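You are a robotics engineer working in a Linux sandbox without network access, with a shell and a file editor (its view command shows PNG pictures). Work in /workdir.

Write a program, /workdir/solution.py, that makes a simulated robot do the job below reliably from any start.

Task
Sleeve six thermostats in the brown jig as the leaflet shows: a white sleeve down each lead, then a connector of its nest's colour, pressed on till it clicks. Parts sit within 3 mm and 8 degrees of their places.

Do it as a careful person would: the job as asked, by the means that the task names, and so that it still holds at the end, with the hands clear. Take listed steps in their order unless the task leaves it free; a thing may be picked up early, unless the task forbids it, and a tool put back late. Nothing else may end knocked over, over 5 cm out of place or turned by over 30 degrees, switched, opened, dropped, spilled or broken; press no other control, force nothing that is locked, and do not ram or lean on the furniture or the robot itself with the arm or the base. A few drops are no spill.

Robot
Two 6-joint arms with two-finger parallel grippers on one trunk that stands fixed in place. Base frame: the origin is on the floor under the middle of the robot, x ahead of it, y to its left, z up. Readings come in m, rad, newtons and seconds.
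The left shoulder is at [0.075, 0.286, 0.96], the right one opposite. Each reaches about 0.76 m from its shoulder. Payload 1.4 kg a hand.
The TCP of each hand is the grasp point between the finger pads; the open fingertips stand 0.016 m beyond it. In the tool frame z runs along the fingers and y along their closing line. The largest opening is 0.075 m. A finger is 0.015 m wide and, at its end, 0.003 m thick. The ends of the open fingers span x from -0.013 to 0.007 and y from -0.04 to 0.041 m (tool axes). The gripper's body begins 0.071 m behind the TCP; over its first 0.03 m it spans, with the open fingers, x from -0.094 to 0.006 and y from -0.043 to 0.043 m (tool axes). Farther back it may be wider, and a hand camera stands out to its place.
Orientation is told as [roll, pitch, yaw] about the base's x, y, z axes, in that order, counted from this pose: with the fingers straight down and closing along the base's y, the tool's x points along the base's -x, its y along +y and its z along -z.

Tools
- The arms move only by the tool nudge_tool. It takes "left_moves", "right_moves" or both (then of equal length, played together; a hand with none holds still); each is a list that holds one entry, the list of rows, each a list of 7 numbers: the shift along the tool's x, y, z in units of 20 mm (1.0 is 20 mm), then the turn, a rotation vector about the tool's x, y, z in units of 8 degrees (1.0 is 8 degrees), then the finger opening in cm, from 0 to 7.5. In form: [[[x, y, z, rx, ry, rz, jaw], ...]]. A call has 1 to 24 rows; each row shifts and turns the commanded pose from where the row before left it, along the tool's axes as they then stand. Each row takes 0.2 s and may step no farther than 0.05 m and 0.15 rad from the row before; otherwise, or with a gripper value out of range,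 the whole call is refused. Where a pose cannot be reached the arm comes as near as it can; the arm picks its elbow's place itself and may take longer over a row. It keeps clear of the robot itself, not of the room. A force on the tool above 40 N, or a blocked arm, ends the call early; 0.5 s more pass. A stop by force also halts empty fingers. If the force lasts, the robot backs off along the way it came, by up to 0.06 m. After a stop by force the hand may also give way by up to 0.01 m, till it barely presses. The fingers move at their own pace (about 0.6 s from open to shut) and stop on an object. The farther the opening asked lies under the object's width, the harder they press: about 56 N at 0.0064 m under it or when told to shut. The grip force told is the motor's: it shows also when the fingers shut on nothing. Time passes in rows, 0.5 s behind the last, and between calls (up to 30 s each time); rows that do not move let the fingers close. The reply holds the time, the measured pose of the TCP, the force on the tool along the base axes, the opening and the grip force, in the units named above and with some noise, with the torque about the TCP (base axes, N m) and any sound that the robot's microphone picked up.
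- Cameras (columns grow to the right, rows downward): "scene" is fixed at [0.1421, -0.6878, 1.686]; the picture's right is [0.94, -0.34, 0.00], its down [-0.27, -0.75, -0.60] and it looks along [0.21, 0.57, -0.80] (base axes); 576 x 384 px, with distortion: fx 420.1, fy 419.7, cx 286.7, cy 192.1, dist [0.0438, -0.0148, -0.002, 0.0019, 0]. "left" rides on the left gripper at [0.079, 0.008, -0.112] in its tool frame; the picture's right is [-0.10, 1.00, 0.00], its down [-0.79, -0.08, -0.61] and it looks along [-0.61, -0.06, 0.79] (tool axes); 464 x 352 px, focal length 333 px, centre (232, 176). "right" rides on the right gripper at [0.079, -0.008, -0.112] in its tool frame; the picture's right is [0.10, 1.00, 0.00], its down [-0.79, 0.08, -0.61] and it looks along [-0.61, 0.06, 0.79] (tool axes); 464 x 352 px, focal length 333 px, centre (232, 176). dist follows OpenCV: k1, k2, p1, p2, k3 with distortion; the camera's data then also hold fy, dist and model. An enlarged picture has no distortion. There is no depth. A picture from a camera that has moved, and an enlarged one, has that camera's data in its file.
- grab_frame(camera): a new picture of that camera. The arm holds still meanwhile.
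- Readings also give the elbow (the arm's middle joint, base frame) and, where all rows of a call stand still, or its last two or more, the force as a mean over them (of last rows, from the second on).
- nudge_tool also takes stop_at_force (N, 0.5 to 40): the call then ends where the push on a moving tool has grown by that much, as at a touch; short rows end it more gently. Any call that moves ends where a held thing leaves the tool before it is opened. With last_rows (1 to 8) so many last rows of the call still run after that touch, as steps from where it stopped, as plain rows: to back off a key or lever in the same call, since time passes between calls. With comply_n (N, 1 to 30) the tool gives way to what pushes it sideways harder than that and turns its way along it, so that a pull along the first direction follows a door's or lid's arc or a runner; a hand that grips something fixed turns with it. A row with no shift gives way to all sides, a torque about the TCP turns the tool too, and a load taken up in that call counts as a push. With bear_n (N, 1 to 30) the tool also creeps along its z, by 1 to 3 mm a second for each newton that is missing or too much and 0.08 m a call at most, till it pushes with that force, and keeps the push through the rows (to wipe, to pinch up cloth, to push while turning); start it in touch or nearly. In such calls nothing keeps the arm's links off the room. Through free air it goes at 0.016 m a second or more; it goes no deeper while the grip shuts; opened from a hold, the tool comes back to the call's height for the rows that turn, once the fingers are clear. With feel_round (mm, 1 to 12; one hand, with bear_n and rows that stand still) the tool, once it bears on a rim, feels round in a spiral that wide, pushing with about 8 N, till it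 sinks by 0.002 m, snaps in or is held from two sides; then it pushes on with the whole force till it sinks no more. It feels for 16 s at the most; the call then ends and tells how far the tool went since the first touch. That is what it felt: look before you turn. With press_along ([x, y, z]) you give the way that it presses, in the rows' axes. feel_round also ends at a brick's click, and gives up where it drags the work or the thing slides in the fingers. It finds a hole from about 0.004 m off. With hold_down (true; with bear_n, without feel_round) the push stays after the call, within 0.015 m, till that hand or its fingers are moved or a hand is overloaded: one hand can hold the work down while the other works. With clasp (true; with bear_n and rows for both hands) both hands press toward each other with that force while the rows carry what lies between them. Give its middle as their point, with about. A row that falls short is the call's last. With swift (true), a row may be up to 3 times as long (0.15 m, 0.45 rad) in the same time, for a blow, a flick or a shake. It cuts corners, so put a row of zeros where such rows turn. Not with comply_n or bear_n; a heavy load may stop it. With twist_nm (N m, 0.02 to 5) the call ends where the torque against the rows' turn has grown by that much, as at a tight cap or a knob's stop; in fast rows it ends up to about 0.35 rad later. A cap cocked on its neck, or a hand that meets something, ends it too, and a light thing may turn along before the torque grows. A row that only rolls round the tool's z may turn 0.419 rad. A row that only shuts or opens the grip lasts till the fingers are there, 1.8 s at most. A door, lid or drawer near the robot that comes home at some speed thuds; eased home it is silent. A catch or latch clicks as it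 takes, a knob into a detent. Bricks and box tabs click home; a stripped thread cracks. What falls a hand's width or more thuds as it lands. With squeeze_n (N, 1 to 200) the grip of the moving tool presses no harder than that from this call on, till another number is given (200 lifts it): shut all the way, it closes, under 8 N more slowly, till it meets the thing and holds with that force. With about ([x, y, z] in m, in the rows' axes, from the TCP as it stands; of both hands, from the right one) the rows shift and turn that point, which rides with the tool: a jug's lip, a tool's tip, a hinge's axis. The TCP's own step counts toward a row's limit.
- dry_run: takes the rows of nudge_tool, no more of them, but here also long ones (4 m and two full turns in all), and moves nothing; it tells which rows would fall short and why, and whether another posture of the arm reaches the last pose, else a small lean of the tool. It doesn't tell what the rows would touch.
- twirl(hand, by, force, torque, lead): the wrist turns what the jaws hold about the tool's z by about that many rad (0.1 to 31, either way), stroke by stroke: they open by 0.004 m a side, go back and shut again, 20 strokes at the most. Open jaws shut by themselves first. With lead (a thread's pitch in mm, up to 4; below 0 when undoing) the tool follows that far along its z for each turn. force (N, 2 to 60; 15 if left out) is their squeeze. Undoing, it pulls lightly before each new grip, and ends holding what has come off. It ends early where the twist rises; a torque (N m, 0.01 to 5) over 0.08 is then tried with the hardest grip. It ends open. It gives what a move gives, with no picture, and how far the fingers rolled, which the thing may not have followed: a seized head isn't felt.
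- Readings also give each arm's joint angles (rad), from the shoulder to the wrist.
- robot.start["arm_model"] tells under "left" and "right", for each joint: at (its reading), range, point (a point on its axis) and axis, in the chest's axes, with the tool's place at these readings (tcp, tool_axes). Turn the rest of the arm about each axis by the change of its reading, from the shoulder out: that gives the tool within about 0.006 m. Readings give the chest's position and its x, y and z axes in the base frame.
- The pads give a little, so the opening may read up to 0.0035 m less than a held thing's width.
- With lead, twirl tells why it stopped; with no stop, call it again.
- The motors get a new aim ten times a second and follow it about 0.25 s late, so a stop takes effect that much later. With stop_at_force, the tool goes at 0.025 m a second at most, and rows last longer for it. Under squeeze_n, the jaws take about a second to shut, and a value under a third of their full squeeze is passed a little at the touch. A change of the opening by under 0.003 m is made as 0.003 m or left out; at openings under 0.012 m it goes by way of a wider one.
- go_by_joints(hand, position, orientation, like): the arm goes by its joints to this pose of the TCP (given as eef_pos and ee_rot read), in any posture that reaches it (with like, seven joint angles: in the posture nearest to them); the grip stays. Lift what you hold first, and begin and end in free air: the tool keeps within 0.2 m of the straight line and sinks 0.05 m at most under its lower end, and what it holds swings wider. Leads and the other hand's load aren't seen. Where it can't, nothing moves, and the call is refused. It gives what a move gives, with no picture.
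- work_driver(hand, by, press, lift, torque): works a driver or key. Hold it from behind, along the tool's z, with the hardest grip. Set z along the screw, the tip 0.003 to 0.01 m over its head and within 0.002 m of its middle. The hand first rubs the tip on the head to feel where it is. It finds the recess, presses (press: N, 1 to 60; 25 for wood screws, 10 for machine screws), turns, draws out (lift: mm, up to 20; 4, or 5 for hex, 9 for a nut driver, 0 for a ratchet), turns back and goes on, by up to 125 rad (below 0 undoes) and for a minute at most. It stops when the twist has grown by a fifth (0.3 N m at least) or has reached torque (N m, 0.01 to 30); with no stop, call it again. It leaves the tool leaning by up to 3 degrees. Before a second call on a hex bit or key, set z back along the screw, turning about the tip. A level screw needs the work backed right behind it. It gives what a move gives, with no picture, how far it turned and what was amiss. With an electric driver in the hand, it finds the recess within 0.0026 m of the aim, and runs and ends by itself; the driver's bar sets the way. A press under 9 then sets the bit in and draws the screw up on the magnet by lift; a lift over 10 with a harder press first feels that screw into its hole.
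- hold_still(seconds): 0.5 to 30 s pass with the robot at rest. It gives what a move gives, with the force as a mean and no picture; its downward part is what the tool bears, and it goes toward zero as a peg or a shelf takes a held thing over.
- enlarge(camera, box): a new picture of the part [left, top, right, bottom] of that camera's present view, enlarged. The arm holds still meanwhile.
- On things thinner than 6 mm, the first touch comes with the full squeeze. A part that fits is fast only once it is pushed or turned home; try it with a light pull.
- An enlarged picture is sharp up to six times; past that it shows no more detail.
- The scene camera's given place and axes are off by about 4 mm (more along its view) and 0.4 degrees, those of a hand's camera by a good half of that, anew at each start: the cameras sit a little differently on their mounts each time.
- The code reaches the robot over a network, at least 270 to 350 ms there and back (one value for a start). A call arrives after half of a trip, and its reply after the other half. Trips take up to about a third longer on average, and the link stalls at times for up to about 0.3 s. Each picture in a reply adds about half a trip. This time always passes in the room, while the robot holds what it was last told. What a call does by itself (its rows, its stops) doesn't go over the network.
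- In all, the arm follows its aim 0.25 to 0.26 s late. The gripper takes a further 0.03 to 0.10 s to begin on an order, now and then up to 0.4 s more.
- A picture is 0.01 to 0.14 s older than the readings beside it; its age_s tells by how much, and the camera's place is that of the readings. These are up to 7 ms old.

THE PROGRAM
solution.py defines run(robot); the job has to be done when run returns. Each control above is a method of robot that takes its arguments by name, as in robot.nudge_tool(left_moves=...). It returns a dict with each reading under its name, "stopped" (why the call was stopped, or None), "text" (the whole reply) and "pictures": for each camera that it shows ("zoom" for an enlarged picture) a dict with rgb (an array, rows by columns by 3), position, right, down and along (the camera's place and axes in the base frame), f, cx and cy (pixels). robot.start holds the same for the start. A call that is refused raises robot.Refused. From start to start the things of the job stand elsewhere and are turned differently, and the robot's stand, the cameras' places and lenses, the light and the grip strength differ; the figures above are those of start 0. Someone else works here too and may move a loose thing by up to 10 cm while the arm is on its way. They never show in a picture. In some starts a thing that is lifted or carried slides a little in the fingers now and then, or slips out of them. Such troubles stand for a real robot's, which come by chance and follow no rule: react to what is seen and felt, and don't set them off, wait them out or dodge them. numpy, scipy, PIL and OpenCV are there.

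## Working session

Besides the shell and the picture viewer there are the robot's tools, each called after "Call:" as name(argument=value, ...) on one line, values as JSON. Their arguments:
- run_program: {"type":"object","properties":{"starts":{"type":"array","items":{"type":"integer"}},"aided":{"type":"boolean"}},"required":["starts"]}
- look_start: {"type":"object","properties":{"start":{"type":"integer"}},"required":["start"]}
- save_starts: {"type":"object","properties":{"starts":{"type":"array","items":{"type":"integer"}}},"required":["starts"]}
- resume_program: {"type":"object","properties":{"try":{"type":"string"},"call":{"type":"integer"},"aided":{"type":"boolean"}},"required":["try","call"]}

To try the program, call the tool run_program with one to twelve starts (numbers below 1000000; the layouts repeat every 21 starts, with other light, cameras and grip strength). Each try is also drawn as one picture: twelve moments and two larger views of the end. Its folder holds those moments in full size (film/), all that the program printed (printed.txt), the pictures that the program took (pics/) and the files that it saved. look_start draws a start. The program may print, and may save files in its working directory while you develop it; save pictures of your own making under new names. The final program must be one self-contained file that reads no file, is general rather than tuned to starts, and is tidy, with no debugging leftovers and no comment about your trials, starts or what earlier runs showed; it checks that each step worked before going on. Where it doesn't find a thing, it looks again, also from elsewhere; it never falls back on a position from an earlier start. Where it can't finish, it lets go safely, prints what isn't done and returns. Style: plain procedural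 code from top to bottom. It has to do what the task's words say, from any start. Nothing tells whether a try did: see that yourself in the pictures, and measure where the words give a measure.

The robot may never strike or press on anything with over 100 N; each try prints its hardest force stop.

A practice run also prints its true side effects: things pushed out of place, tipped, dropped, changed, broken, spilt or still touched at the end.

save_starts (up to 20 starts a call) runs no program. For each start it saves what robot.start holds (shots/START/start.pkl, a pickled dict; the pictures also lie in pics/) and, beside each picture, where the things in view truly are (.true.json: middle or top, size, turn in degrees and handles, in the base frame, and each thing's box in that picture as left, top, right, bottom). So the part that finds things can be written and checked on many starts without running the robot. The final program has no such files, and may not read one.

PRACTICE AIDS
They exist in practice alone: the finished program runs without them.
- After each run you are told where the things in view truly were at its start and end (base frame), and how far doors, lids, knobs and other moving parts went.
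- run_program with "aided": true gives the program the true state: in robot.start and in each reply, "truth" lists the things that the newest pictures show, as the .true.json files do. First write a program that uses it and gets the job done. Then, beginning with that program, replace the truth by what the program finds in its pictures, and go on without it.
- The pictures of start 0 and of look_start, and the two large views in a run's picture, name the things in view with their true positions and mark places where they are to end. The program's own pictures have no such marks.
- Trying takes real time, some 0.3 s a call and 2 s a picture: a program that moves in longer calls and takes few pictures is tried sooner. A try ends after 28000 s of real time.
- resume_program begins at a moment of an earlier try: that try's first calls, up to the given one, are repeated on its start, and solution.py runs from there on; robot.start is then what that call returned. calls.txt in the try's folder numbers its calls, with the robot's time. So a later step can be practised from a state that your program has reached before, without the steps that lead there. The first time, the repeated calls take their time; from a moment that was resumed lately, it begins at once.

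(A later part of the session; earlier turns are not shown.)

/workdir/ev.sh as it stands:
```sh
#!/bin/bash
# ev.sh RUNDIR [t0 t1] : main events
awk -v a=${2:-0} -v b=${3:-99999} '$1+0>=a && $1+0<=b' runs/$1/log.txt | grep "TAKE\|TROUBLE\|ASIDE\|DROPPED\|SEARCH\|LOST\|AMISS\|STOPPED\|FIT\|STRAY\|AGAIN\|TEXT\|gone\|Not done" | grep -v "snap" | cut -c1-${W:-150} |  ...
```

```bash
cd /workdir && cat src/80_start.py src/90_job.py
```

```text
# ---------------------------------------------------------------- getting ready

# The robot's own body: the plate that the arms stand on, the pole between them, and the head.
ROBOT_BODY = [((np.zeros(3), np.eye(3)), low, high) for low, high in (
    ((-0.15, -0.43, 0.78), (0.165, 0.43, 0.895)), ((-0.12, -0.05, 0.85), (0.025, 0.05, 1.5)), ((-0.2, -0.12, 1.45), (0.06, 0.12, 1.6)))]


def wake_up(robot):
    """Get to know the arms and the cameras."""
    world.update(robot=robot, boxes=list(ROBOT_BODY), screens=ROBOT_BODY[:1], supports=[], parts=[], forgotten=[], doubted=set())
    for side in SIDES:
        arms[side] = new_arm(side, robot.start)
        arms[side]["white"] = white_balance(robot.start["pictures"][side]["rgb"])
    take_readings(robot.start)
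    scene = new_view(robot.start["pictures"]["scene"], np.ones(3))
    world["scene"], world["white"] = scene["pose"], white_balance(scene["rgb"])


def calibrate_hand(arm):
    """Raise the hand toward the wall to find how its camera sits, and fold the arm away."""
    for swing, pitch in ((0, 0.7), (-0.4, 0.5), (0.4, 0.5), (0, 0.3)):
        travel(arm, *pose_at(arm, [swing, -0.1, 1.3, pitch, 0, 0]))
        if calibrate_camera(arm):
            break
    park(arm)


def seek(find):
    """Look with the scene camera till find gives something, with the arms swung elsewhere for each new try."""
    for swing in (0.9, 1.5, 0.2, 0.9):
        for arm in arms.values():
            park(arm, swing)
        result = find()
        if result is not None:
            return result
    return None


def sight_jig():
    x = find_jig(look(None))
    if x is None:
        return None
    view = look_closely(None, level_frame(x, JIG_TOP)[0], 0.55)
    x, share = fit_level(view, JIG_EDGES, x, JIG_TOP, (8, 4, 2, 2))
    world["jig"] = level_frame(x, JIG_TOP)
    log("jig", x * 1000, share, dot_colours(view).max(1)) #dbg
    return [COLOURS[i] for i in dot_colours(view).argmax(1)] if share > 0.4 and dot_colours(view).max(1).min() > 0.2 else None


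def sight_holder():
    x = find_holder(look(None, placed(world["jig"], (0, -0.2, 0)), 2))
    if x is None:
        return None
    x, share = fit_level(look_closely(None, level_frame(x, HOLDER_TOP)[0], 0.35), HOLDER_EDGES, x, HOLDER_TOP, (8, 4, 2, 2))
    log("holder", local(world["jig"], level_frame(x, HOLDER_TOP)[0]) * 1000, share) #dbg
    return level_frame(x, HOLDER_TOP)


def find_bench():
    """Find the jig, the holder with its sleeves and the leaflet, and mark what the arms must keep away from."""
    colours = seek(sight_jig)
    if colours is None:
        raise Trouble("the jig was not found")
    jig, world["colours"] = world["jig"], colours
    holder = world["holder"] = seek(sight_holder)
    if holder is None:
        raise Trouble("the sleeves were not found")
    x = seek(lambda: find_leaflet(look(None)))
    if x is None:
        raise Trouble("the leaflet was not found, so the way past it is unknown")
    log("leaflet", local(jig, level_frame(x, TABLE)[0]) * 1000, wrap(x[2] - heading(jig[1][:, 0])) / DEG) #dbg
    width, height = LEAFLET_SIZE[0] / 2 + 5 * MM, LEAFLET_SIZE[1] + 5 * MM
    leaflet = ((level_frame(x, TABLE)[0], yawed(x[2]) @ turn([0, LEAFLET_LEAN, 0])), (-4 * MM, -width, 0), (0.2, width, height))
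    world["supports"] = [(jig, (-0.032, -0.156, -0.02), (0.024, 0.156, 0)), (holder, (-0.084, -0.062, -0.02), (0.084, 0.062, 0))]
    wall = (jig, (0.41, -2, -0.1), (1, 2, 2))
    neighbour = [(jig, (-0.15, NEIGHBOUR, -0.1), (1, 2, 0.04)), (jig, (0.08, 0.52, -0.1), (1, 2, 0.27))]
    world["screens"] = ROBOT_BODY[:1] + [leaflet]
    world["boxes"] = ROBOT_BODY + [leaflet, wall] + neighbour + world["supports"]
    world["parts"] = [sleeve_in(hole) for hole in HOLDER_SLEEVES]


def true_up(arm):
    """Look at the jig from several sides, to learn how the hand truly stands."""
    sights = []
    for y in (0, 0.06, -0.06, 0, 0.1, -0.1):
        if len(arm["sightings"]) < 3:
            target = placed(world["jig"], (0, y, 0))
            view = go_and_look(arm, target, (), sights, 0.025 if arm["sightings"] else 0.06)
            log("true up", arm["side"], view["n"], view.get("located"), view.get("fit", [0])[:2]) #dbg
            sights.append(unit(target - view["pose"][0]))
    if not arm["sightings"]:
        raise Trouble("the %s hand's camera does not see the jig" % arm["side"])
    park(arm)


# ---------------------------------------------------------------- the job

MOST_TRIES = 7


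def open_nests(kind, colour=None):
    """The nests that are ready for a part of this kind, and for a connector, of this colour."""
    return [nest for nest in range(6) if len(in_nest(nest)) == KINDS.index(kind)
            and (kind != "connector" or colour in (None, world["colours"][nest]))]


def nests_for(part):
    """The nests that will need a part like this one; all if it is one too many."""
    return [nest for nest in range(6) if not in_nest(nest, part["kind"])
            and (part["kind"] != "connector" or world["colours"][nest] == part["colour"])] or list(range(6))


def candidates(kind):
    return [part for part in loose(kind) if open_nests(kind, part.get("colour")) and part.get("fails", 0) < MOST_TRIES]


def lacking(kind):
    """Whether too few parts of this kind, or connectors of some colour, are known that may yet be fitted."""
    wanted = [world["colours"][nest] * (kind == "connector") for nest in range(6) if not in_nest(nest, kind)]
    known = [part["colour"] if kind == "connector" else "" for part in loose(kind) if part.get("fails", 0) < MOST_TRIES]
    return any(wanted.count(colour) > known.count(colour) for colour in wanted)


def inspect(part, arm=None):
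    """Look closely at a part with the hand that is given, or with the one that gets there best."""
    if part.get("fails", 0) > 2:
        part.pop("hole", None)
    how = examine_holder if "hole" in part else examine if shows_colour(part) else examine_rod
    how(arm or best_eye(middle_of(part), [part]), part)


def plan_and_take(part, plan):
    """Take a part as plan(sides) chooses, after a fresh look with the hand that does it. Returns the move, or None."""
    fresh = not part.get("examined")
    if fresh:
        inspect(part)
    move = plan(SIDES)
    if move and not (fresh and move["arm"]["side"] == part["examined"]):
        inspect(part, move["arm"])
        move = plan([move["arm"]["side"]])
    if move:
        log("TAKE", part["kind"], part.get("colour"), move["arm"]["side"], "cost", move["cost"], "pitch", pitch_of(move["pose"][1]) / DEG, "grip", local(part["frame"], move["pose"][0]) / MM, move["opening"] / MM) #dbg
        grasp(part, move)
        lift(move["arm"], part)
    return move


def put_away(part):
    """Put a held part on a free place from which it is easy to fit; or else back where it came from; or else straight down."""
    arm = arms[part["held"]]
    part["stuck"] = part.get("stuck", 0) + 1
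    if part["stuck"] > 3:
        lower(arm, np.zeros(3), tool_pose(arm)[0], 0.4, 3 * MM)
        ease_off(arm)
        let_go(arm, part, carried(tool_pose(arm), part["grip"]))
        return
    move = choose_move(part, bench_goals(part, nests_for(part)), 0.02) if part["stuck"] < 3 else None
    log("ASIDE", part["kind"], move and move["frame"][0] * 1000) #dbg
    set_down(arm, part, move["frame"] if move else part["origin"])
    if move:
        part.update(moves=part.get("moves", 0) + 1, tried=[])


def move_aside(part):
    """Move a part to a better place. Tells whether there was a way to."""
    if plan_and_take(part, lambda sides: choose_move(part, bench_goals(part, nests_for(part)), 0.02, False, sides)):
        put_away(part)
        return True
    return False


def by_the_jig(part):
    return box_gap(middle_of(part), *world["supports"][0])


def in_the_way(part):
    """Whether a connector has to be moved before the thermostats stand in the jig."""
    if support_under(middle_of(part)) == JIG_TOP:
        return True
    if by_the_jig(part) > 0.14 or part.get("moves"):
        return False
    if not part.get("examined"):
        inspect(part)
    move = when_jig_is_full(choose_move, part, *fitting_goals(part, nests_for(part))[:2])
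    return move is None or move["cost"] > 2.5


def clear_the_jig():
    """Move the connectors that lie on the jig or close by it. Returns what it costs to fill each nest before the rest are gone."""
    costs = np.zeros(6)
    for part in sorted(loose("connector"), key=by_the_jig):
        if any(part is other for other in world["parts"]) and not part.get("harmless"):
            part["hitches"] = part.get("hitches", 0) + 1
            if part["hitches"] <= MOST_TRIES:
                part["harmless"] = not in_the_way(part)
                if part["harmless"] or move_aside(part):
                    continue
                part["hitches"] -= 1
            distances = norm(flat(np.array([nest_frame(nest)[0] for nest in range(6)]) - middle_of(part)))
            on_jig = support_under(middle_of(part)) == JIG_TOP
            costs += np.where(on_jig & (distances < 30 * MM), np.inf, 6 * ramp(-distances, -0.15, -0.05))
    return costs


def fit_next(kind):
    """Fit one more part of a kind, or bring one nearer to that. Tells whether there was one to work on."""
    costs = clear_the_jig() if kind == "thermostat" else np.zeros(6)
    if not candidates(kind) or np.isinf(costs[open_nests(kind)]).all():
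        return False
    part = min(candidates(kind), key=lambda one: by_the_jig(one) + 0.3 * one.get("fails", 0) - one.get("moves", 0) * (kind == "thermostat"))
    part["fails"] = part.get("fails", 0) + 1
    nests = open_nests(kind, part.get("colour"))
    limit = np.inf if "hole" in part else 5 + 2 * part.get("moves", 0) + part["fails"] + costs[nests].min()

    def plan(sides):
        move = plan_fitting(part, nests, costs, sides=sides) if part["kind"] == kind else None
        return move if move and move["cost"] < limit else None

    if plan_and_take(part, plan):
        fit(part, nests, costs)
    elif part["kind"] == kind and "hole" not in part and move_aside(part):
        part["fails"] -= 0.5
    return True


def empty_the_hands():
    """After a mishap, put down what is held. What has slipped out right over its nest may have dropped into place."""
    for part in [part for part in world["parts"] if part.get("held")]:
        arm = arms[part["held"]]
        foot = carried(tool_pose(arm), part["grip"])[0]
        below = [nest for nest in open_nests(part["kind"], part.get("colour")) if norm(flat(lead_tip(nest) - foot)) < 8 * MM]
        if "nest" in part:
            leave_fitted(part, part["nest"])
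        elif arm["load"] is not None:
            put_away(part)
        elif below:
            log("LOST over its nest", part["kind"], foot * 1000) #dbg
            leave_fitted(part, below[0])
        else:
            log("LOST", part["kind"], foot * 1000) #dbg
            forget(part)
            let_go(arm, part, (flat(foot) + TABLE * UP, np.eye(3)))


def search(kind):
    """Look for missing parts: in the holder, then with the scene camera, then all over the bench with the hands' cameras,
    beginning where the last one got lost. Tells whether they were found."""
    log("SEARCH", kind) #dbg
    last = ([world["jig"][0]] + [middle_of(part) for part in world["forgotten"] if part["kind"] == kind])[-1]
    places = placed(world["jig"], grid((-0.24, -0.12, 0, 0.12, 0.27), (-0.4, -0.2, 0, 0.2, 0.38), TABLE - JIG_TOP)).reshape(-1, 3)
    checked = []

    def look_over(views):
        if kind in PALE:
            follow_streaks(views, kind, checked)

    if kind == "sleeve":
        attempt(recount_sleeves)
    if lacking(kind):
        attempt(look_over, survey())
    for place in sorted([flat(last) + TABLE * UP, *places], key=lambda one: norm(one - last)):
        if lacking(kind) and room_gap((place + 0.03 * UP)[None], world["parts"])[0] > 0:
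            attempt(lambda: look_over([go_and_look(best_eye(place), place, elevation=55 * DEG)]))
    return not lacking(kind)


def attempt(function, *arguments):
    """Tells whether a step went through."""
    try:
        function(*arguments)
        return True
    except Trouble as trouble:
        log("TROUBLE:", trouble) #dbg
        print("A step failed:", trouble)
        return False


def next_step(progress):
    """Do what is most pressing: clear up after a mishap, check what was just fitted, look for what is missing, or fit more.

    progress counts for each kind how often it was sought in vain.
    """
    empty_the_hands()
    while world["doubted"]:
        nest = world["doubted"].pop()
        if in_nest(nest):
            verify(nest)
    slack = [part for nest in range(6) for part in in_nest(nest, "connector") if not part["good"] and part["fails"] < MOST_TRIES]
    missing = [kind for kind in KINDS if lacking(kind) and progress[kind] < 1]
    kinds = [kind for kind in KINDS if open_nests(kind) and progress[kind] < 3]
    if kinds and kinds[0] != progress.get("stage"): progress["stage"] = kinds[0]; checkpoint(kinds[0]) #dbg
    if slack:
        press_again(slack[0])
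    elif missing or kinds:
        if missing or not fit_next(kinds[0]):
            kind = (missing or kinds)[0]
            progress[kind] += 1
            progress[kind] -= 0.8 * search(kind)
    elif not progress["checked"]:
        progress["checked"], world["doubted"] = True, set(range(6))
    else:
        progress["over"] = True


def do_job():
    progress = dict(dict.fromkeys(KINDS, 0), checked=False, over=False)
    for _ in range(200):
        if not progress["over"]:
            attempt(next_step, progress)


def stand_back():
    empty_the_hands()
    for arm in arms.values():
        park(arm)


def report():
    undone = ["nest %d: %s %s" % (nest + 1, kind, "not rightly fitted" if in_nest(nest, kind) else "missing")
              for nest in range(6) for kind in KINDS if not any(part["good"] for part in in_nest(nest, kind))]
    print("Not done: " + "; ".join(undone) if undone else "All six thermostats are sleeved and have their connectors.")


def run(robot):
    wake_up(robot)
    steps = [(calibrate_hand, arm) for arm in arms.values()] + [(find_bench,), (survey,)] + [(true_up, arm) for arm in arms.values()]
    if all(any(attempt(*one) for _ in range(3)) for one in steps):
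        do_job()
    any(attempt(stand_back) for _ in range(4))
    report()
```

```bash
cd /workdir && cat src/75_fit.py
```

```text
# ---------------------------------------------------------------- fitting the parts

# How far the joints give under a torque (rad per N m): at their motors, which the readings show, and beyond them.
MOTOR_GIVE = 1 / np.array([350, 350, 350, 13, 13, 13])
HIDDEN_GIVE = np.array([1.2, 1.2, 1.2, 5, 5, 5]) * 1e-3


def in_nest(nest, *kinds):
    return [part for part in world["parts"] if part.get("nest") == nest and (part["kind"] in kinds or not kinds)]


def post_watcher(part, nest, unlike):
    """Bring the free hand's camera to where it sees the work at a nest from the side, or else make way for the scene camera.

    Returns the watch: the arm whose camera it is (None for the scene camera) and its line of sight. None if no camera can see.
    """
    arm = arms[part["held"]]
    watcher, spot = other_arm(arm), work_spots(part["kind"], nest)[0]
    watcher["jaw"] = WATCHING_JAW
    for number, (_, pose) in zip(range(65), watch_poses(arm, part, nest, tool_pose(arm), unlike)):
        if np.sqrt(number) % 1 == 0 and find_way(watcher, pose):
            travel(watcher, *pose)
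            return dict(arm=watcher, sight=unit(spot - camera_of(watcher)["pose"][0]))
    park(watcher)
    if (np.isfinite(watching_cost(world["scene"][0], arm, part, nest, tool_pose(arm))[0])
            and not blocked(world["scene"][0], spot, balls_of(watcher, tool_pose(watcher), WATCHING_JAW)).any()):
        return dict(arm=None, sight=unit(spot - world["scene"][0]))
    return None


def measure_thermostat(arm, watch, part):
    """Find where the held thermostat is over the jig. Its lead can only tilt between the pads."""
    tool = tool_pose(arm)
    foot, axes = carried(tool, part["grip"])
    closing = tool[1][:, 1]
    part["frame"] = (foot, turn(np.cross(axes[:, 2], unit(axes[:, 2] - (axes[:, 2] @ closing) * closing))) @ axes)
    views = [look_closely(who, middle_of(part), 0.125) for who in [arm] + ([watch["arm"]] if watch else [])]
    views = [unhidden(view, part) for view in views if not view["arm"] or locate_camera(view, 1 * DEG)]
    tool = tool_pose(arm)
    part["frame"] = (placed(tool, part["grip"][0]), part["frame"][1])
    ways = freedom(5 * MM * np.eye(3), [0.03 * closing, 0.2 * UP])
    frame, quality = fit_part(views, part, ways, 5 * MM) if len(views) > 1 else (None, 0)
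    if quality < 0.7 and views:
        frame, quality = max((fit_part([view], part, across_sight(view, part), 5 * MM) for view in views), key=lambda fit: fit[1])
    log("  thermostat", [view["n"] for view in views], frame and (frame[0] - part["frame"][0]) / MM, frame and turn_of(frame[1] @ part["frame"][1].T) / DEG, quality) #dbg
    if quality < 0.55:
        raise Trouble("the thermostat in the hand could not be made out")
    part["frame"] = frame
    note_grip(arm, part, grip_of(tool, part))


def seat(arm, watch, part, nest):
    """Put the held thermostat into its nest."""
    foot, axes = nest_frame(nest)
    for _ in range(4):
        before = carried(tool_pose(arm), part["grip"])
        measure_thermostat(arm, watch, part)
        over = foot + 8 * MM * UP
        settle(arm, *tool_for((over, axes), part["grip"]), about=over, tries=4)
        if norm(flat(part["frame"][0] - before[0])) < 1.2 * MM and norm(flat(part["frame"][0] - foot)) < 4 * MM:
            break
    for radius in (2 * MM, 3 * MM, 0):
        lower(arm, part["grip"][0], foot, 14 * MM)
        if not radius or placed(tool_pose(arm), part["grip"][0])[2] < foot[2] + 1.5 * MM:
            break
        wiggle(arm, foot, radius, 2.5 * DEG)
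        ease_off(arm)
    ease_off(arm)
    measure_thermostat(arm, watch, part)
    off, spin = part["frame"][0] - foot, turn_of(part["frame"][1] @ axes.T)
    log("seated?", off / MM, spin / DEG) #dbg
    if norm(flat(off)) > 2.5 * MM or off[2] > 3 * MM or norm(spin) > 6 * DEG:
        raise Trouble("the thermostat did not go into its nest")


def find_sleeved_lead(view, sleeve_top, top):
    """How far a lead that comes out of a sleeve lies aside, and how clearly it shows. Either may be lost in its background."""
    side = across_view(view, top)

    def lead(near, reach):
        _, aside, clear = find_rod(view, sleeve_top + near * side + 1 * MM * UP, top + near * side, LEAD_RADIUS, reach, 0.5 * MM)
        return near + aside, clear

    def sleeve(near, reach):
        _, aside, clear = find_rod(view, sleeve_top + near * side - 30 * MM * UP, sleeve_top + near * side, SLEEVE_RADIUS, reach, 1 * MM)
        return near + aside, clear

    by_lead, by_sleeve = lead(0, 6 * MM), sleeve(0, 6 * MM)
    inner, outer = max((by_lead, sleeve(by_lead[0], 1 * MM)), (lead(by_sleeve[0], 1 * MM), by_sleeve),
                       key=lambda pair: pair[0][1] + pair[1][1])
    log("      sleeved", np.array(inner) / (MM, 1), np.array(outer) / (MM, 1)) #dbg
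    return inner if inner[1] > min(outer[1], 0.55) else outer


def lead_correction(view, kind, tip, foot):
    """The shift that puts a picture's camera right, told by where a lead shows in it under a part's foot."""
    top, ends = tip + (min(foot[2] - tip[2], 0) - 2 * MM) * UP, []
    if kind == "connector":
        ends.append((tip - (LEAD_TOP - SLEEVE_FOOT - SLEEVE_LENGTH) * UP, SLEEVE_RADIUS))
        aside, clear = find_sleeved_lead(view, ends[0][0], top)
    else:
        _, aside, clear = find_rod(view, top - 30 * MM * UP, top, LEAD_RADIUS, 6 * MM, 1 * MM)
    log("    lead", view["n"], aside / MM, clear) #dbg
    if clear < 0.45:
        raise Trouble("the lead does not show")
    shift = -aside * across_view(view, tip)
    if foot[2] - tip[2] > 1 * MM + CONNECTOR_RADIUS * np.tan(np.arcsin(unit(view["pose"][0] - tip)[2])) * (kind == "connector"):
        ends.append((tip - 0.8 * MM * UP, LEAD_RADIUS))
    for end, radius in ends:
        _, below, plain = find_end(shifted(view, shift), (end, turn([np.pi, 0, 0])), radius, 8 * MM, (0.9 * MM, 6 * MM))
        log("      end", radius / MM, below / MM, plain) #dbg
        if plain > 0.45:
            return shift + below * UP
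    return shift


def shifted(view, shift):
    return dict(view, pose=(view["pose"][0] + shift, view["pose"][1]))


def measure_over(arm, watch, part, tip, reach):
    """Find by two cameras where the held sleeve or connector is, as measured from a lead. Returns by how much it was off."""
    frame, kind = carried(tool_pose(arm), part["grip"]), part["kind"]
    axis = frame[1][:, 2]
    radius, length = (SLEEVE_RADIUS, 22 * MM) if kind == "sleeve" else (CONNECTOR_RADIUS, 7 * MM)
    views = [look_closely(who, (tip + frame[0]) / 2 - 5 * MM * UP, 0.1) for who in (arm, watch["arm"])]
    if "shift" not in watch:
        watch["shift"] = lead_correction(views[1], kind, tip, frame[0])
    ways, misses, leans = [], [], []
    for view in (shifted(views[0], lead_correction(views[0], kind, tip, frame[0])), shifted(views[1], watch["shift"])):
        side = across_view(view, tip)
        beside, above, quality = find_end(view, frame, radius, min(length, 8 * MM), (reach, (2 if kind == "sleeve" else 1.3) * reach))
        foot, lean = frame[0] + beside * side + above * axis, 0
        if kind == "sleeve" or view["arm"] is not arm:
            low, high, clear = find_rod(view, foot + 0.5 * MM * axis, foot + length * axis, radius, 2 * MM, 0.25 * length)
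            if clear > 0.5:
                beside, lean = beside + low, (high - low) / length
        log("  over", view["n"], "part", beside / MM, above / MM, lean / DEG, quality) #dbg
        if quality < (0.55 + 0.15 * ramp(abs(lean), 4 * DEG, 10 * DEG) if kind == "sleeve" else 0.5):
            raise Trouble("the end of the %s does not show" % kind)
        upward = np.cross(unit(tip - view["pose"][0]), side)
        ways += [side, 0.1 * upward]
        misses += [beside, 0.1 * above * (upward @ axis)]
        leans += [lean if kind == "sleeve" else np.clip(lean * ramp(abs(lean), 0.5 * DEG, 4 * DEG), -6 * DEG, 6 * DEG), 0]
    shift = np.linalg.lstsq(ways, misses, rcond=None)[0]
    spin = np.cross(axis, np.linalg.lstsq(ways, leans, rcond=None)[0])
    part["frame"] = (frame[0] + shift, turn(spin) @ frame[1])
    note_grip(arm, part, grip_of(tool_pose(arm), part))
    log("  foot", (part["frame"][0] - tip) / MM, part["frame"][1][:2, 2] / DEG) #dbg
    return norm(flat(shift))


def upright_over(arm, part, foot):
    """The tool pose near the present one in which the held part stands upright at foot."""
    frame = carried(tool_pose(arm), part["grip"])
    return tool_for((foot, turn(np.cross(frame[1][:, 2], UP)) @ frame[1]), part["grip"])


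def start_on_lead(arm, watch, part, tip, depth):
    """Bring the held part's lower end over a lead's tip and down onto it."""
    if watch is None:
        raise Trouble("no second camera can see the lead")
    over = tip + 4 * MM * UP
    for number in range(5):
        surprise = measure_over(arm, watch, part, tip, (4 if number else 9) * MM)
        settle(arm, *upright_over(arm, part, over), 0.6 * MM, about=over, tries=4)
        if number and surprise < 1.3 * MM:
            break
    else:
        raise Trouble("the cameras do not agree on where the %s is" % part["kind"])
    lower(arm, part["grip"][0], tip, placed(tool_pose(arm), part["grip"][0])[2] - tip[2] + depth)
    measure_over(arm, watch, part, tip, 5 * MM)
    off = part["frame"][0] - tip
    log("on lead?", off / MM) #dbg
    if norm(flat(off)) > dict(sleeve=2.5, connector=4)[part["kind"]] * MM or off[2] > dict(sleeve=-3.5, connector=-1)[part["kind"]] * MM:
        raise Trouble("the %s did not go onto the lead" % part["kind"])


def thread(arm, watch, part, nest):
    """Slide the held sleeve down a lead, as far as the hand can go."""
    tip = lead_tip(nest)
    start_on_lead(arm, watch, part, tip, 9 * MM)
    p, axes = tool_pose(arm)
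    drops = np.linspace(0, part["frame"][0][2] - fitted_frame("sleeve", nest)[0][2] - 4 * MM, 15)
    path = (p - drops[:, None] * UP, np.array([axes] * len(drops)))
    near, far = clearance(dict(arm, load=None), *path, 0.016, [part] + in_nest(nest))
    free = np.cumprod((near > 2 * MM) & (far > 3 * MM) & (joint_room(arm, *path) > 0.03)).sum()
    lower(arm, part["grip"][0], tip, max(drops[free - 1] if free else 0, 12 * MM), 7 * MM)


def give_under_push(arm, tool, point, give):
    """Shift of a point of the hand, and the hand's turn, by which the joints give when it pushes down with one newton."""
    basis = error_basis(arm, *tool)[:, :6]
    basis[:3] += np.cross(basis[3:].T, point - tool[0]).T
    return basis @ (give * -basis[2])


def pressing_cost(arm, tool, nest):
    """What speaks against pressing a connector home in this pose: the command has to lead the soft arm by far, and it can
    pass neither into the robot's body nor beyond a joint's stop."""
    give = give_under_push(arm, tool, lead_tip(nest), MOTOR_GIVE + HIDDEN_GIVE)
    aims = [moved_frame(tool, push * give, lead_tip(nest)) for push in (14, 20, 26)]
    middles, radii = arm_balls(arm, *stacked([reading_for(arm, *aim) for aim in aims]))
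    gaps = np.min([box_gap(middles, *box) - radii for box in ROBOT_BODY], (0, 2))
    return ((gaps < 0) | (joint_room(arm, *stacked(aims)) < 0)) @ (3, 2, 1)


def take_push_off(arm, unloaded):
    """Bring the command back to the hand after a press; the hand must not rise beyond this pose and draw the work along."""
    for pose in straight(arm["aim"], reading_for(arm, *unloaded), 0.008, 0.04):
        play(arm, [pose], 1)
        if tool_pose(arm)[0][2] > unloaded[0][2] + 1.5 * MM and arm["force"][2] < 3:
            log("  unloaded early", norm(arm["aim"][0] - arm["reading"][0]) / MM) #dbg
            arm["aim"] = arm["reading"]
            return


def press(arm, watch, part, nest):
    """Press the held connector down its lead till it clicks, keeping it straight as the arm gives."""
    tip = lead_tip(nest)
    foot, push, sunk, resting, clicked, on_the_tip = part["frame"][0], 3.0, 0.0, 0, False, False
    part["nest"] = nest
    hidden_before, strayed = give_under_push(arm, tool_pose(arm), foot, HIDDEN_GIVE) * push, np.zeros(3)
    while push < 36 and resting < 2 and norm(flat(foot - tip)) < 5 * MM and not (on_the_tip and push > 10):
        frame = carried(tool_pose(arm), part["grip"])
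        more = 1 if norm(flat(foot - tip)) > 3 * MM else 4 if arm["force"][2] < 20 else 3
        hidden_now = give_under_push(arm, tool_pose(arm), frame[0], HIDDEN_GIVE) * push - hidden_before
        axis = turn(-hidden_now[3:]) @ frame[1][:, 2]
        ahead = give_under_push(arm, tool_pose(arm), frame[0], MOTOR_GIVE + HIDDEN_GIVE) * more
        if norm(arm["aim"][0] + ahead[:3] - arm["reading"][0]) > 0.088:
            break
        reply = step(arm, ahead[:3] + flat(tip - frame[0] + hidden_now[:3] - strayed) - sunk * UP,
                     ahead[3:] + 0.7 * np.cross(axis, UP), frame[0], pace=0.004, rest=2)
        clicked = clicked or "snap" in reply["text"] or "click" in reply["text"]
        if reply["stopped"]:
            break
        push += more
        hidden_now = give_under_push(arm, tool_pose(arm), foot, HIDDEN_GIVE) * push - hidden_before
        guess = placed(tool_pose(arm), part["grip"][0]) - hidden_now[:3]
        guess, height, quality = flat(guess + strayed) + (foot[2] - 2 * MM) * UP, foot[2], 0
        if watch:
            view = shifted(look_closely(watch["arm"], tip - 5 * MM * UP, 0.1), watch["shift"])
            beside, above, quality = find_end(view, (guess, np.eye(3)), CONNECTOR_RADIUS, 6 * MM, (3.5 * MM, 6 * MM))
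            if quality > 0.45:
                strayed += beside * across_view(view, tip)
                guess, height = guess + beside * across_view(view, tip), guess[2] + above
        sunk, foot = max(foot[2] - height, 0), flat(guess) + height * UP
        on_the_tip = not clicked and quality > 0.45 and foot[2] > tip[2] - 3.2 * MM and push < 12
        resting += clicked or foot[2] < tip[2] - CONNECTOR_DEPTH + 1 * MM
        log("  press", world.get("shots"), push, (foot - tip) / MM, strayed / MM, quality, arm["force"], norm(arm["aim"][0] - arm["reading"][0]) / MM) #dbg
        if clicked and foot[2] < tip[2] - CONNECTOR_DEPTH + 1.5 * MM or "out of reach" in reply["text"]:
            break
    take_push_off(arm, upright_over(arm, part, tip + (foot[2] - tip[2] - 1 * MM) * UP))
    settle(arm, *upright_over(arm, part, flat(tip) + placed(tool_pose(arm), part["grip"][0])[2] * UP), 1.2 * MM, tries=3)
    if on_the_tip or not clicked and foot[2] < tip[2] - CONNECTOR_DEPTH - 4 * MM:
        del part["nest"]
        raise Trouble("the connector is on the lead's tip or beside it")
    part["clicked"] = clicked


def fit(part, nests, costs):
    """Fit a held part at one of these nests and let it go."""
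    arm, kind, grip, failures = arms[part["held"]], part["kind"], part["grip"], []
    while len(failures) < (8 if kind == "sleeve" else 4):
        move = plan_fitting(part, nests, costs, failures)
        if move is None:
            break
        nest, watch = move["nest"], None
        log("FIT", kind, nest, move["cost"], pitch_of(move["over"][1]) / DEG) #dbg
        try:
            travel(arm, *move["over"])
            world["doubted"].add(nest)
            watch = post_watcher(part, nest, [failure["watch"]["sight"] for failure in failures if failure["watch"]])
            if kind == "thermostat":
                seat(arm, watch, part, nest)
            elif kind == "sleeve":
                thread(arm, watch, part, nest)
            else:
                start_on_lead(arm, watch, part, lead_tip(nest), 6 * MM)
                press(arm, watch, part, nest)
        except Trouble as trouble:
            log("TROUBLE in fit:", trouble) #dbg
            if "nest" in part or arm["load"] is None:
                raise
            failures.append(dict(move, watch=watch))
            step(arm, max(move["over"][0][2] - tool_pose(arm)[0][2], 0) * UP, pace=0.004, rest=1)
            note_grip(arm, part, grip)
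        else:
            return leave_fitted(part, nest)
    raise Trouble("the %s could not be fitted" % kind)


def leave_fitted(part, nest):
    """Let go of a part that is in its nest or on its lead, and have it checked."""
    part.update(nest=nest, good=False)
    world["doubted"].add(nest)
    let_go(arms[part["held"]], part, fitted_frame(part["kind"], nest))


def press_again(part):
    """Take hold of a connector that is on its lead but not home, and press it anew."""
    part["fails"] += 1
    move = choose_move(part, fitting_goals(part, [part["nest"]])[0], 0,
                       judge=lambda arm, pose, _: pressing_cost(arm, pose, part["nest"]))
    if move is None:
        raise Trouble("the connector cannot be reached on its lead")
    log("PRESS AGAIN", part["nest"], move["arm"]["side"]) #dbg
    go_and_look(move["arm"], middle_of(part), in_nest(part["nest"]), elevation=40 * DEG)
    grasp(part, move)
    press(move["arm"], None, part, part["nest"])
    leave_fitted(part, part["nest"])


def as_it_should_be(view, part):
    """Whether a picture shows a fitted part in its place; None if it does not show it at all."""
    foot, axes = fitted_frame(part["kind"], part["nest"])
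    if part["kind"] == "sleeve":
        sleeve, lead = (find_rod(view, foot + 8 * MM * UP, foot + 58 * MM * UP, radius, 3 * MM, 2 * MM)[2]
                        for radius in (SLEEVE_RADIUS, LEAD_RADIUS))
        log("  verify sleeve", view["n"], sleeve, lead) #dbg
        return sleeve > max(lead - 0.03, 0.5) or None
    ways = ON_LEVEL if part["kind"] == "thermostat" else freedom([5 * MM * across_view(view, foot), 8 * MM * UP])
    frame, quality = fit_part([unhidden(view, part)], dict(part, frame=(foot, axes)), ways, 6 * MM)
    log("  verify", part["kind"], view["n"], (frame[0] - foot) / MM, turn_of(frame[1] @ axes.T)[2] / DEG, quality, part.get("clicked")) #dbg
    if quality < 0.5:
        return None
    if part["kind"] == "thermostat":
        return norm(frame[0] - foot) < 2.8 * MM and norm(turn_of(frame[1] @ axes.T)) < 7 * DEG
    part["frame"] = (foot + (frame[0] - foot)[2] * UP, axes)
    return norm(flat(frame[0] - foot)) < 4 * MM and frame[0][2] - foot[2] < (4 if part.get("clicked") else 2.2) * MM


def verify(nest):
    """Look at the part that was fitted last at a nest, from more sides if it does not look right, and note what is amiss."""
    part = max(in_nest(nest), key=lambda one: KINDS.index(one["kind"]))
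    target, elevation = middle_of(part), (60 if part["kind"] == "thermostat" else 35) * DEG
    sights, verdicts = [], []
    while len(sights) < 3 and not any(verdicts):
        arm = best_eye(target, in_nest(nest), sights, elevation)
        go_and_look(arm, target, in_nest(nest), sights, elevation=elevation)
        view = look_closely(arm, target, 0.13)
        if part["kind"] == "thermostat":
            locate_camera(view, 1 * DEG)
        sights.append(unit(target - view["pose"][0]))
        verdicts.append(as_it_should_be(view, part))
    part["good"] = any(verdicts)
    log("VERIFIED" if part["good"] else "AMISS", part["kind"], nest, verdicts) #dbg
    if not part["good"] and part["kind"] == "thermostat":
        del part["nest"]
    elif all(verdict is None for verdict in verdicts):
        forget(part)
```

```bash
cd /workdir && N=120 ./ev.sh 040_start2027
```

```text
  79.2 SEARCH connector
 151.7 TROUBLE: no free way for the right arm
 195.1 TAKE connector yellow right cost 3.2 pitch -22.5 grip [-14.78  -3.14  10.97] 20.0
 222.2 ASIDE connector [ 235.56 -154.92  747.5 ]
 260.8 TAKE thermostat yellow right cost 0.08 pitch 25.0 grip [ 0.  0. 35.] 22.4
 278.8 FIT thermostat 1 0.0 25.0
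 342.3 TAKE thermostat yellow right cost 0.08 pitch 25.0 grip [ 0.  0. 35.] 22.4
 357.0 FIT thermostat 3 0.0 25.13
 418.8 TAKE thermostat yellow right cost 0.08 pitch 25.0 grip [ 0.  0. 35.] 22.4
 439.3 FIT thermostat 5 0.0 25.15
 505.9 TAKE thermostat yellow right cost 0.12 pitch 17.5 grip [ 0.  0. 35.] 22.4
 526.8 FIT thermostat 0 0.0 17.53
 588.8 TAKE thermostat yellow right cost 0.31 pitch 10.0 grip [ 0.  0. 35.] 22.4
 608.6 FIT thermostat 2 0.05 9.98
 674.5 TAKE thermostat yellow right cost 2.28 pitch 25.0 grip [ 0.  0. 47.] 22.4
 693.7 FIT thermostat 4 2.09 25.25
 762.7 TAKE sleeve None right cost 0.56 pitch 25.0 grip [ 0.  0. 38.] 25.0
 790.3 FIT sleeve 1 0.53 25.15
 857.0 TAKE sleeve None right cost 0.56 pitch 25.0 grip [ 0.  0. 38.] 25.0
 877.6 TROUBLE: the fingers did not close on the sleeve
 882.0 TAKE sleeve None right cost 0.56 pitch 25.0 grip [ 0.  0. 38.] 25.0
 897.1    TEXT nudge_tool ['stopped in row 1 (right hand): the force on the tool passed its limit at 510 N (the readings are from after the stop); the
 898.8 STOPPED right stopped in row 1 (right hand): the force on the tool passed its limit at 510 N (the readings are from after the stop); the comman
 900.4 TROUBLE: the fingers did not close on the sleeve
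 904.4 TAKE sleeve None right cost 0.56 pitch 25.0 grip [ 0.  0. 38.] 25.0
 919.9 TROUBLE: the fingers did not close on the sleeve
 923.9 TAKE sleeve None right cost 0.56 pitch 25.0 grip [ 0.  0. 38.] 25.0
 945.4 FIT sleeve 0 0.51 25.32
1004.4 TAKE sleeve None right cost 0.56 pitch 25.0 grip [ 0.  0. 38.] 25.0
1032.5 FIT sleeve 2 0.52 25.08
1097.5 TAKE sleeve None right cost 0.56 pitch 25.0 grip [ 0.  0. 38.] 25.0
1122.1 FIT sleeve 3 0.53 25.22
1164.8 TROUBLE in fit: the cameras do not agree on where the sleeve is
1166.7 FIT sleeve 4 0.53 25.22
1226.6 TAKE sleeve None right cost 0.56 pitch 25.0 grip [ 0.  0. 38.] 25.0
1249.6 FIT sleeve 3 0.59 25.24
1318.0 TAKE sleeve None right cost 0.82 pitch 17.5 grip [ 0.  0. 38.] 25.0
1342.8 FIT sleeve 5 0.84 17.74
1408.7 TAKE connector blue right cost 0.14 pitch -22.5 grip [-13.08   0.    20.47] 20.0
1435.1 FIT connector 1 0.04 67.6
1520.7 TAKE connector yellow right cost 0.35 pitch -30.0 grip [-12.86  -0.    22.  ] 20.0
1550.1 FIT connector 2 0.01 59.88
1615.4 TAKE connector blue right cost 1.93 pitch -15.0 grip [13.01  0.   18.86] 20.0
1635.3 FIT connector 3 1.29 74.73
1714.3 TAKE connector red right cost 0.34 pitch -0.0 grip [-12.    0.   15.5] 20.0
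1742.8 ASIDE connector [ 381.62 -462.16  747.5 ]
1783.7 TAKE connector yellow right cost 2.01 pitch -15.0 grip [-13.01  -0.    18.86] 20.0
1816.7 FIT connector 5 2.42 75.0
1858.1    TEXT nudge_tool ['right hand out of reach, approached as far as the arm can: row 3 (row 3: joint 6 at its end (1 is at the shoulder); short 
1863.5    TEXT nudge_tool ['right hand out of reach, approached as far as the arm can: row 1 (row 1: joint 6 at its end (1 is at the shoulder); short 
1864.7    TEXT nudge_tool ['right hand out of reach, approached as far as the arm can: row 1 (row 1: joint 6 at its end (1 is at the shoulder); short 
1865.8    TEXT nudge_tool ['right hand out of reach, approached as far as the arm can: row 1 (row 1: joint 6 at its end (1 is at the shoulder); short 
1874.6    TEXT nudge_tool ["right hand out of reach, approached as far as the arm can: row 11 (row 11: the arm would meet the robot's body; short by 0
1879.7    TEXT nudge_tool ["right hand out of reach, approached as far as the arm can: row 1 (row 1: the arm would meet the robot's body; short by 0.0
1880.7    TEXT nudge_tool ["right hand out of reach, approached as far as the arm can: row 1 (row 1: the arm would meet the robot's body; short by 0.0
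1881.8    TEXT nudge_tool ["right hand out of reach, approached as far as the arm can: row 1 (row 1: the arm would meet the robot's body; short by 0.0
1882.8 TROUBLE: the right arm did not get to its goal
1882.8 PRESS AGAIN 5 right
1921.8    TEXT nudge_tool ["right hand out of reach, approached as far as the arm can: row 7 (row 7: the arm would meet the robot's body; short by 0.0
1925.8    TEXT nudge_tool ["right hand out of reach, approached as far as the arm can: row 1 (row 1: the arm would meet the robot's body; short by 0.0
1926.8    TEXT nudge_tool ["right hand out of reach, approached as far as the arm can: row 1 (row 1: the arm would meet the robot's body; short by 0.0
1928.0    TEXT nudge_tool ["right hand out of reach, approached as far as the arm can: row 1 (row 1: the arm would meet the robot's body; short by 0.0
1929.1 TROUBLE: the right arm did not get to its goal
1929.1 PRESS AGAIN 5 right
1943.4 TROUBLE: the fingers did not close on the connector
1943.4 PRESS AGAIN 5 right
1962.7 TROUBLE: the fingers did not close on the connector
1962.7 PRESS AGAIN 5 right
1977.2 TROUBLE: the fingers did not close on the connector
1977.2 PRESS AGAIN 5 right
1994.2 TROUBLE: the fingers did not close on the connector
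1994.2 PRESS AGAIN 5 right
2009.0 TROUBLE: the fingers did not close on the connector
2022.2 TAKE connector red right cost 0.4 pitch -15.0 grip [-13.01  -0.    12.14] 20.0
2046.4 ASIDE connector [ 258.67 -237.48  747.5 ]
2075.1 TAKE connector red right cost 0.03 pitch -15.0 grip [13.01  0.   18.86] 20.0
2101.2 FIT connector 0 0.01 74.41
2181.3 TAKE connector red right cost 0.61 pitch -37.5 grip [-12.35   0.    23.41] 20.0
2214.8 FIT connector 4 1.02 52.43
2331.9 AMISS connector 5 [None, None, None]
2340.8 TAKE connector yellow right cost 4.14 pitch -30.0 grip [-12.86  -6.5   13.  ] 37.0
2350.7    TEXT nudge_tool ["right hand out of reach, approached as far as the arm can: row 4 (row 4: the arm would meet the robot's body; short by 0.0
2364.0    TEXT nudge_tool ["right hand out of reach, approached as far as the arm can: row 2 (row 2: the arm would meet the robot's body; short by 0.0
2366.1    TEXT nudge_tool ["right hand out of reach, approached as far as the arm can: row 1 (row 1: the arm would meet the robot's body; short by 0.0
2367.3    TEXT nudge_tool ["right hand out of reach, approached as far as the arm can: row 1 (row 1: the arm would meet the robot's body; short by 0.0
2368.3    TEXT nudge_tool ["right hand out of reach, approached as far as the arm can: row 1 (row 1: the arm would meet the robot's body; short by 0.0
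2370.6    TEXT nudge_tool ["right hand out of reach, approached as far as the arm can: row 1 (row 1: the arm would meet the robot's body; short by 0.0
2371.7    TEXT nudge_tool ["right hand out of reach, approached as far as the arm can: row 1 (row 1: the arm would meet the robot's body; short by 0.0
2372.8 TROUBLE: the fingers came down on top of the connector
2377.2 TROUBLE: no free way for the right arm
2377.2    TEXT nudge_tool ["right hand out of reach, approached as far as the arm can: row 1 (row 1: the arm would meet the robot's body; short by 0.0
2379.9    TEXT nudge_tool ["right hand out of reach, approached as far as the arm can: row 1 (row 1: the arm would meet the robot's body; short by 0.0
2381.0    TEXT nudge_tool ["right hand out of reach, approached as far as the arm can: row 1 (row 1: the arm would meet the robot's body; short by 0.0
2382.0    TEXT nudge_tool ["right hand out of reach, approached as far as the arm can: row 1 (row 1: the arm would meet the robot's body; short by 0.0
2383.2 TROUBLE: the right arm did not get to its goal
2383.2    TEXT nudge_tool ["right hand out of reach, approached as far as the arm can: row 1 (row 1: the arm would meet the robot's body; short by 0.0
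2384.7    TEXT nudge_tool ["right hand out of reach, approached as far as the arm can: row 1 (row 1: the arm would meet the robot's body; short by 0.0
2385.8    TEXT nudge_tool ["right hand out of reach, approached as far as the arm can: row 1 (row 1: the arm would meet the robot's body; short by 0.0
2386.8    TEXT nudge_tool ["right hand out of reach, approached as far as the arm can: row 1 (row 1: the arm would meet the robot's body; short by 0.0
2387.9 TROUBLE: the right arm did not get to its goal
2387.9    TEXT nudge_tool ["right hand out of reach, approached as far as the arm can: row 3 (row 3: the arm would meet the robot's body; short by 0.0
2389.9    TEXT nudge_tool ["right hand out of reach, approached as far as the arm can: row 1 (row 1: the arm would meet the robot's body; short by 0.0
2391.1    TEXT nudge_tool ["right hand out of reach, approached as far as the arm can: row 1 (row 1: the arm would meet the robot's body; short by 0.0
2392.1    TEXT nudge_tool ["right hand out of reach, approached as far as the arm can: row 1 (row 1: the arm would meet the robot's body; short by 0.0
2393.2 TROUBLE: the right arm did not get to its goal
2393.2    TEXT nudge_tool ["right hand out of reach, approached as far as the arm can: row 1 (row 1: the arm would meet the robot's body; short by 0.0
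2394.8    TEXT nudge_tool ["right hand out of reach, approached as far as the arm can: row 1 (row 1: the arm would meet the robot's body; short by 0.0
2395.9    TEXT nudge_tool ["right hand out of reach, approached as far as the arm can: row 1 (row 1: the arm would meet the robot's body; short by 0.0
2397.0    TEXT nudge_tool ["right hand out of reach, approached as far as the arm can: row 1 (row 1: the arm would meet the robot's body; short by 0.0
2398.1 TROUBLE: the right arm did not get to its goal
2398.1    TEXT nudge_tool ["right hand out of reach, approached as far as the arm can: row 1 (row 1: the arm would meet the robot's body; short by 0.0
2399.6    TEXT nudge_tool ["right hand out of reach, approached as far as the arm can: row 1 (row 1: the arm would meet the robot's body; short by 0.0
2400.7    TEXT nudge_tool ["right hand out of reach, approached as far as the arm can: row 1 (row 1: the arm would meet the robot's body; short by 0.0
2401.8    TEXT nudge_tool ["right hand out of reach, approached as far as the arm can: row 1 (row 1: the arm would meet the robot's body; short by 0.0
2402.8 TROUBLE: the right arm did not get to its goal
2402.8 SEARCH connector
2402.8    TEXT nudge_tool ["right hand out of reach, approached as far as the arm can: row 1 (row 1: the arm would meet the robot's body; short by 0.0
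2404.0    TEXT nudge_tool ["right hand out of reach, approached as far as the arm can: row 1 (row 1: the arm would meet the robot's body; short by 0.0
2405.0    TEXT nudge_tool ["right hand out of reach, approached as far as the arm can: row 1 (row 1: the arm would meet the robot's body; short by 0.0
2406.1    TEXT nudge_tool ["right hand out of reach, approached as far as the arm can: row 1 (row 1: the arm would meet the robot's body; short by 0.0
```

```bash
cd /workdir && awk '$1+0>=855 && $1+0<=946' runs/040_start2027/log.txt | cut -c1-420 | head -90
```

```text
 857.0 holder 135 [-0.81  0.13] 0.64
 857.0 TAKE sleeve None right cost 0.56 pitch 25.0 grip [ 0.  0. 38.] 25.0
 867.8   line up 136 [-0.    0.06  0.  ] 0.89
 876.3 shut sleeve 3.5
 877.6 TROUBLE: the fingers did not close on the sleeve
 882.0 holder 138 [0.17 0.98] 0.72
 882.0 TAKE sleeve None right cost 0.56 pitch 25.0 grip [ 0.  0. 38.] 25.0
 891.4   line up 139 [ 0.05 -0.84  0.  ] 0.89
 897.1    TEXT nudge_tool ['stopped in row 1 (right hand): the force on the tool passed its limit at 510 N (the readings are from after the stop); the commanded pose is now the measured one']
 898.8 STOPPED right stopped in row 1 (right hand): the force on the tool passed its limit at 510 N (the readings are from after the stop); the commanded pose is now the measured one [1.2 0.2 5. ]
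 898.8 shut sleeve 68.6
 900.4 TROUBLE: the fingers did not close on the sleeve
 904.4 holder 141 [-0.16  0.61] 0.75
 904.4 TAKE sleeve None right cost 0.56 pitch 25.0 grip [ 0.  0. 38.] 25.0
 913.8   line up 142 [ 0.08 -1.06  0.  ] 0.88
 918.5 shut sleeve 3.5
 919.9 TROUBLE: the fingers did not close on the sleeve
 923.9 holder 144 [0.31 0.63] 0.76
 923.9 TAKE sleeve None right cost 0.56 pitch 25.0 grip [ 0.  0. 38.] 25.0
 933.0   line up 145 [ 0.06 -0.63  0.  ] 0.9
 941.8 shut sleeve 3.8
 944.2   light 3.8 [-0.4 -0.7 -2.3] [-1.15  2.1  23.34]
 945.4   firm 3.8
 945.4 FIT sleeve 0 0.51 25.32
```

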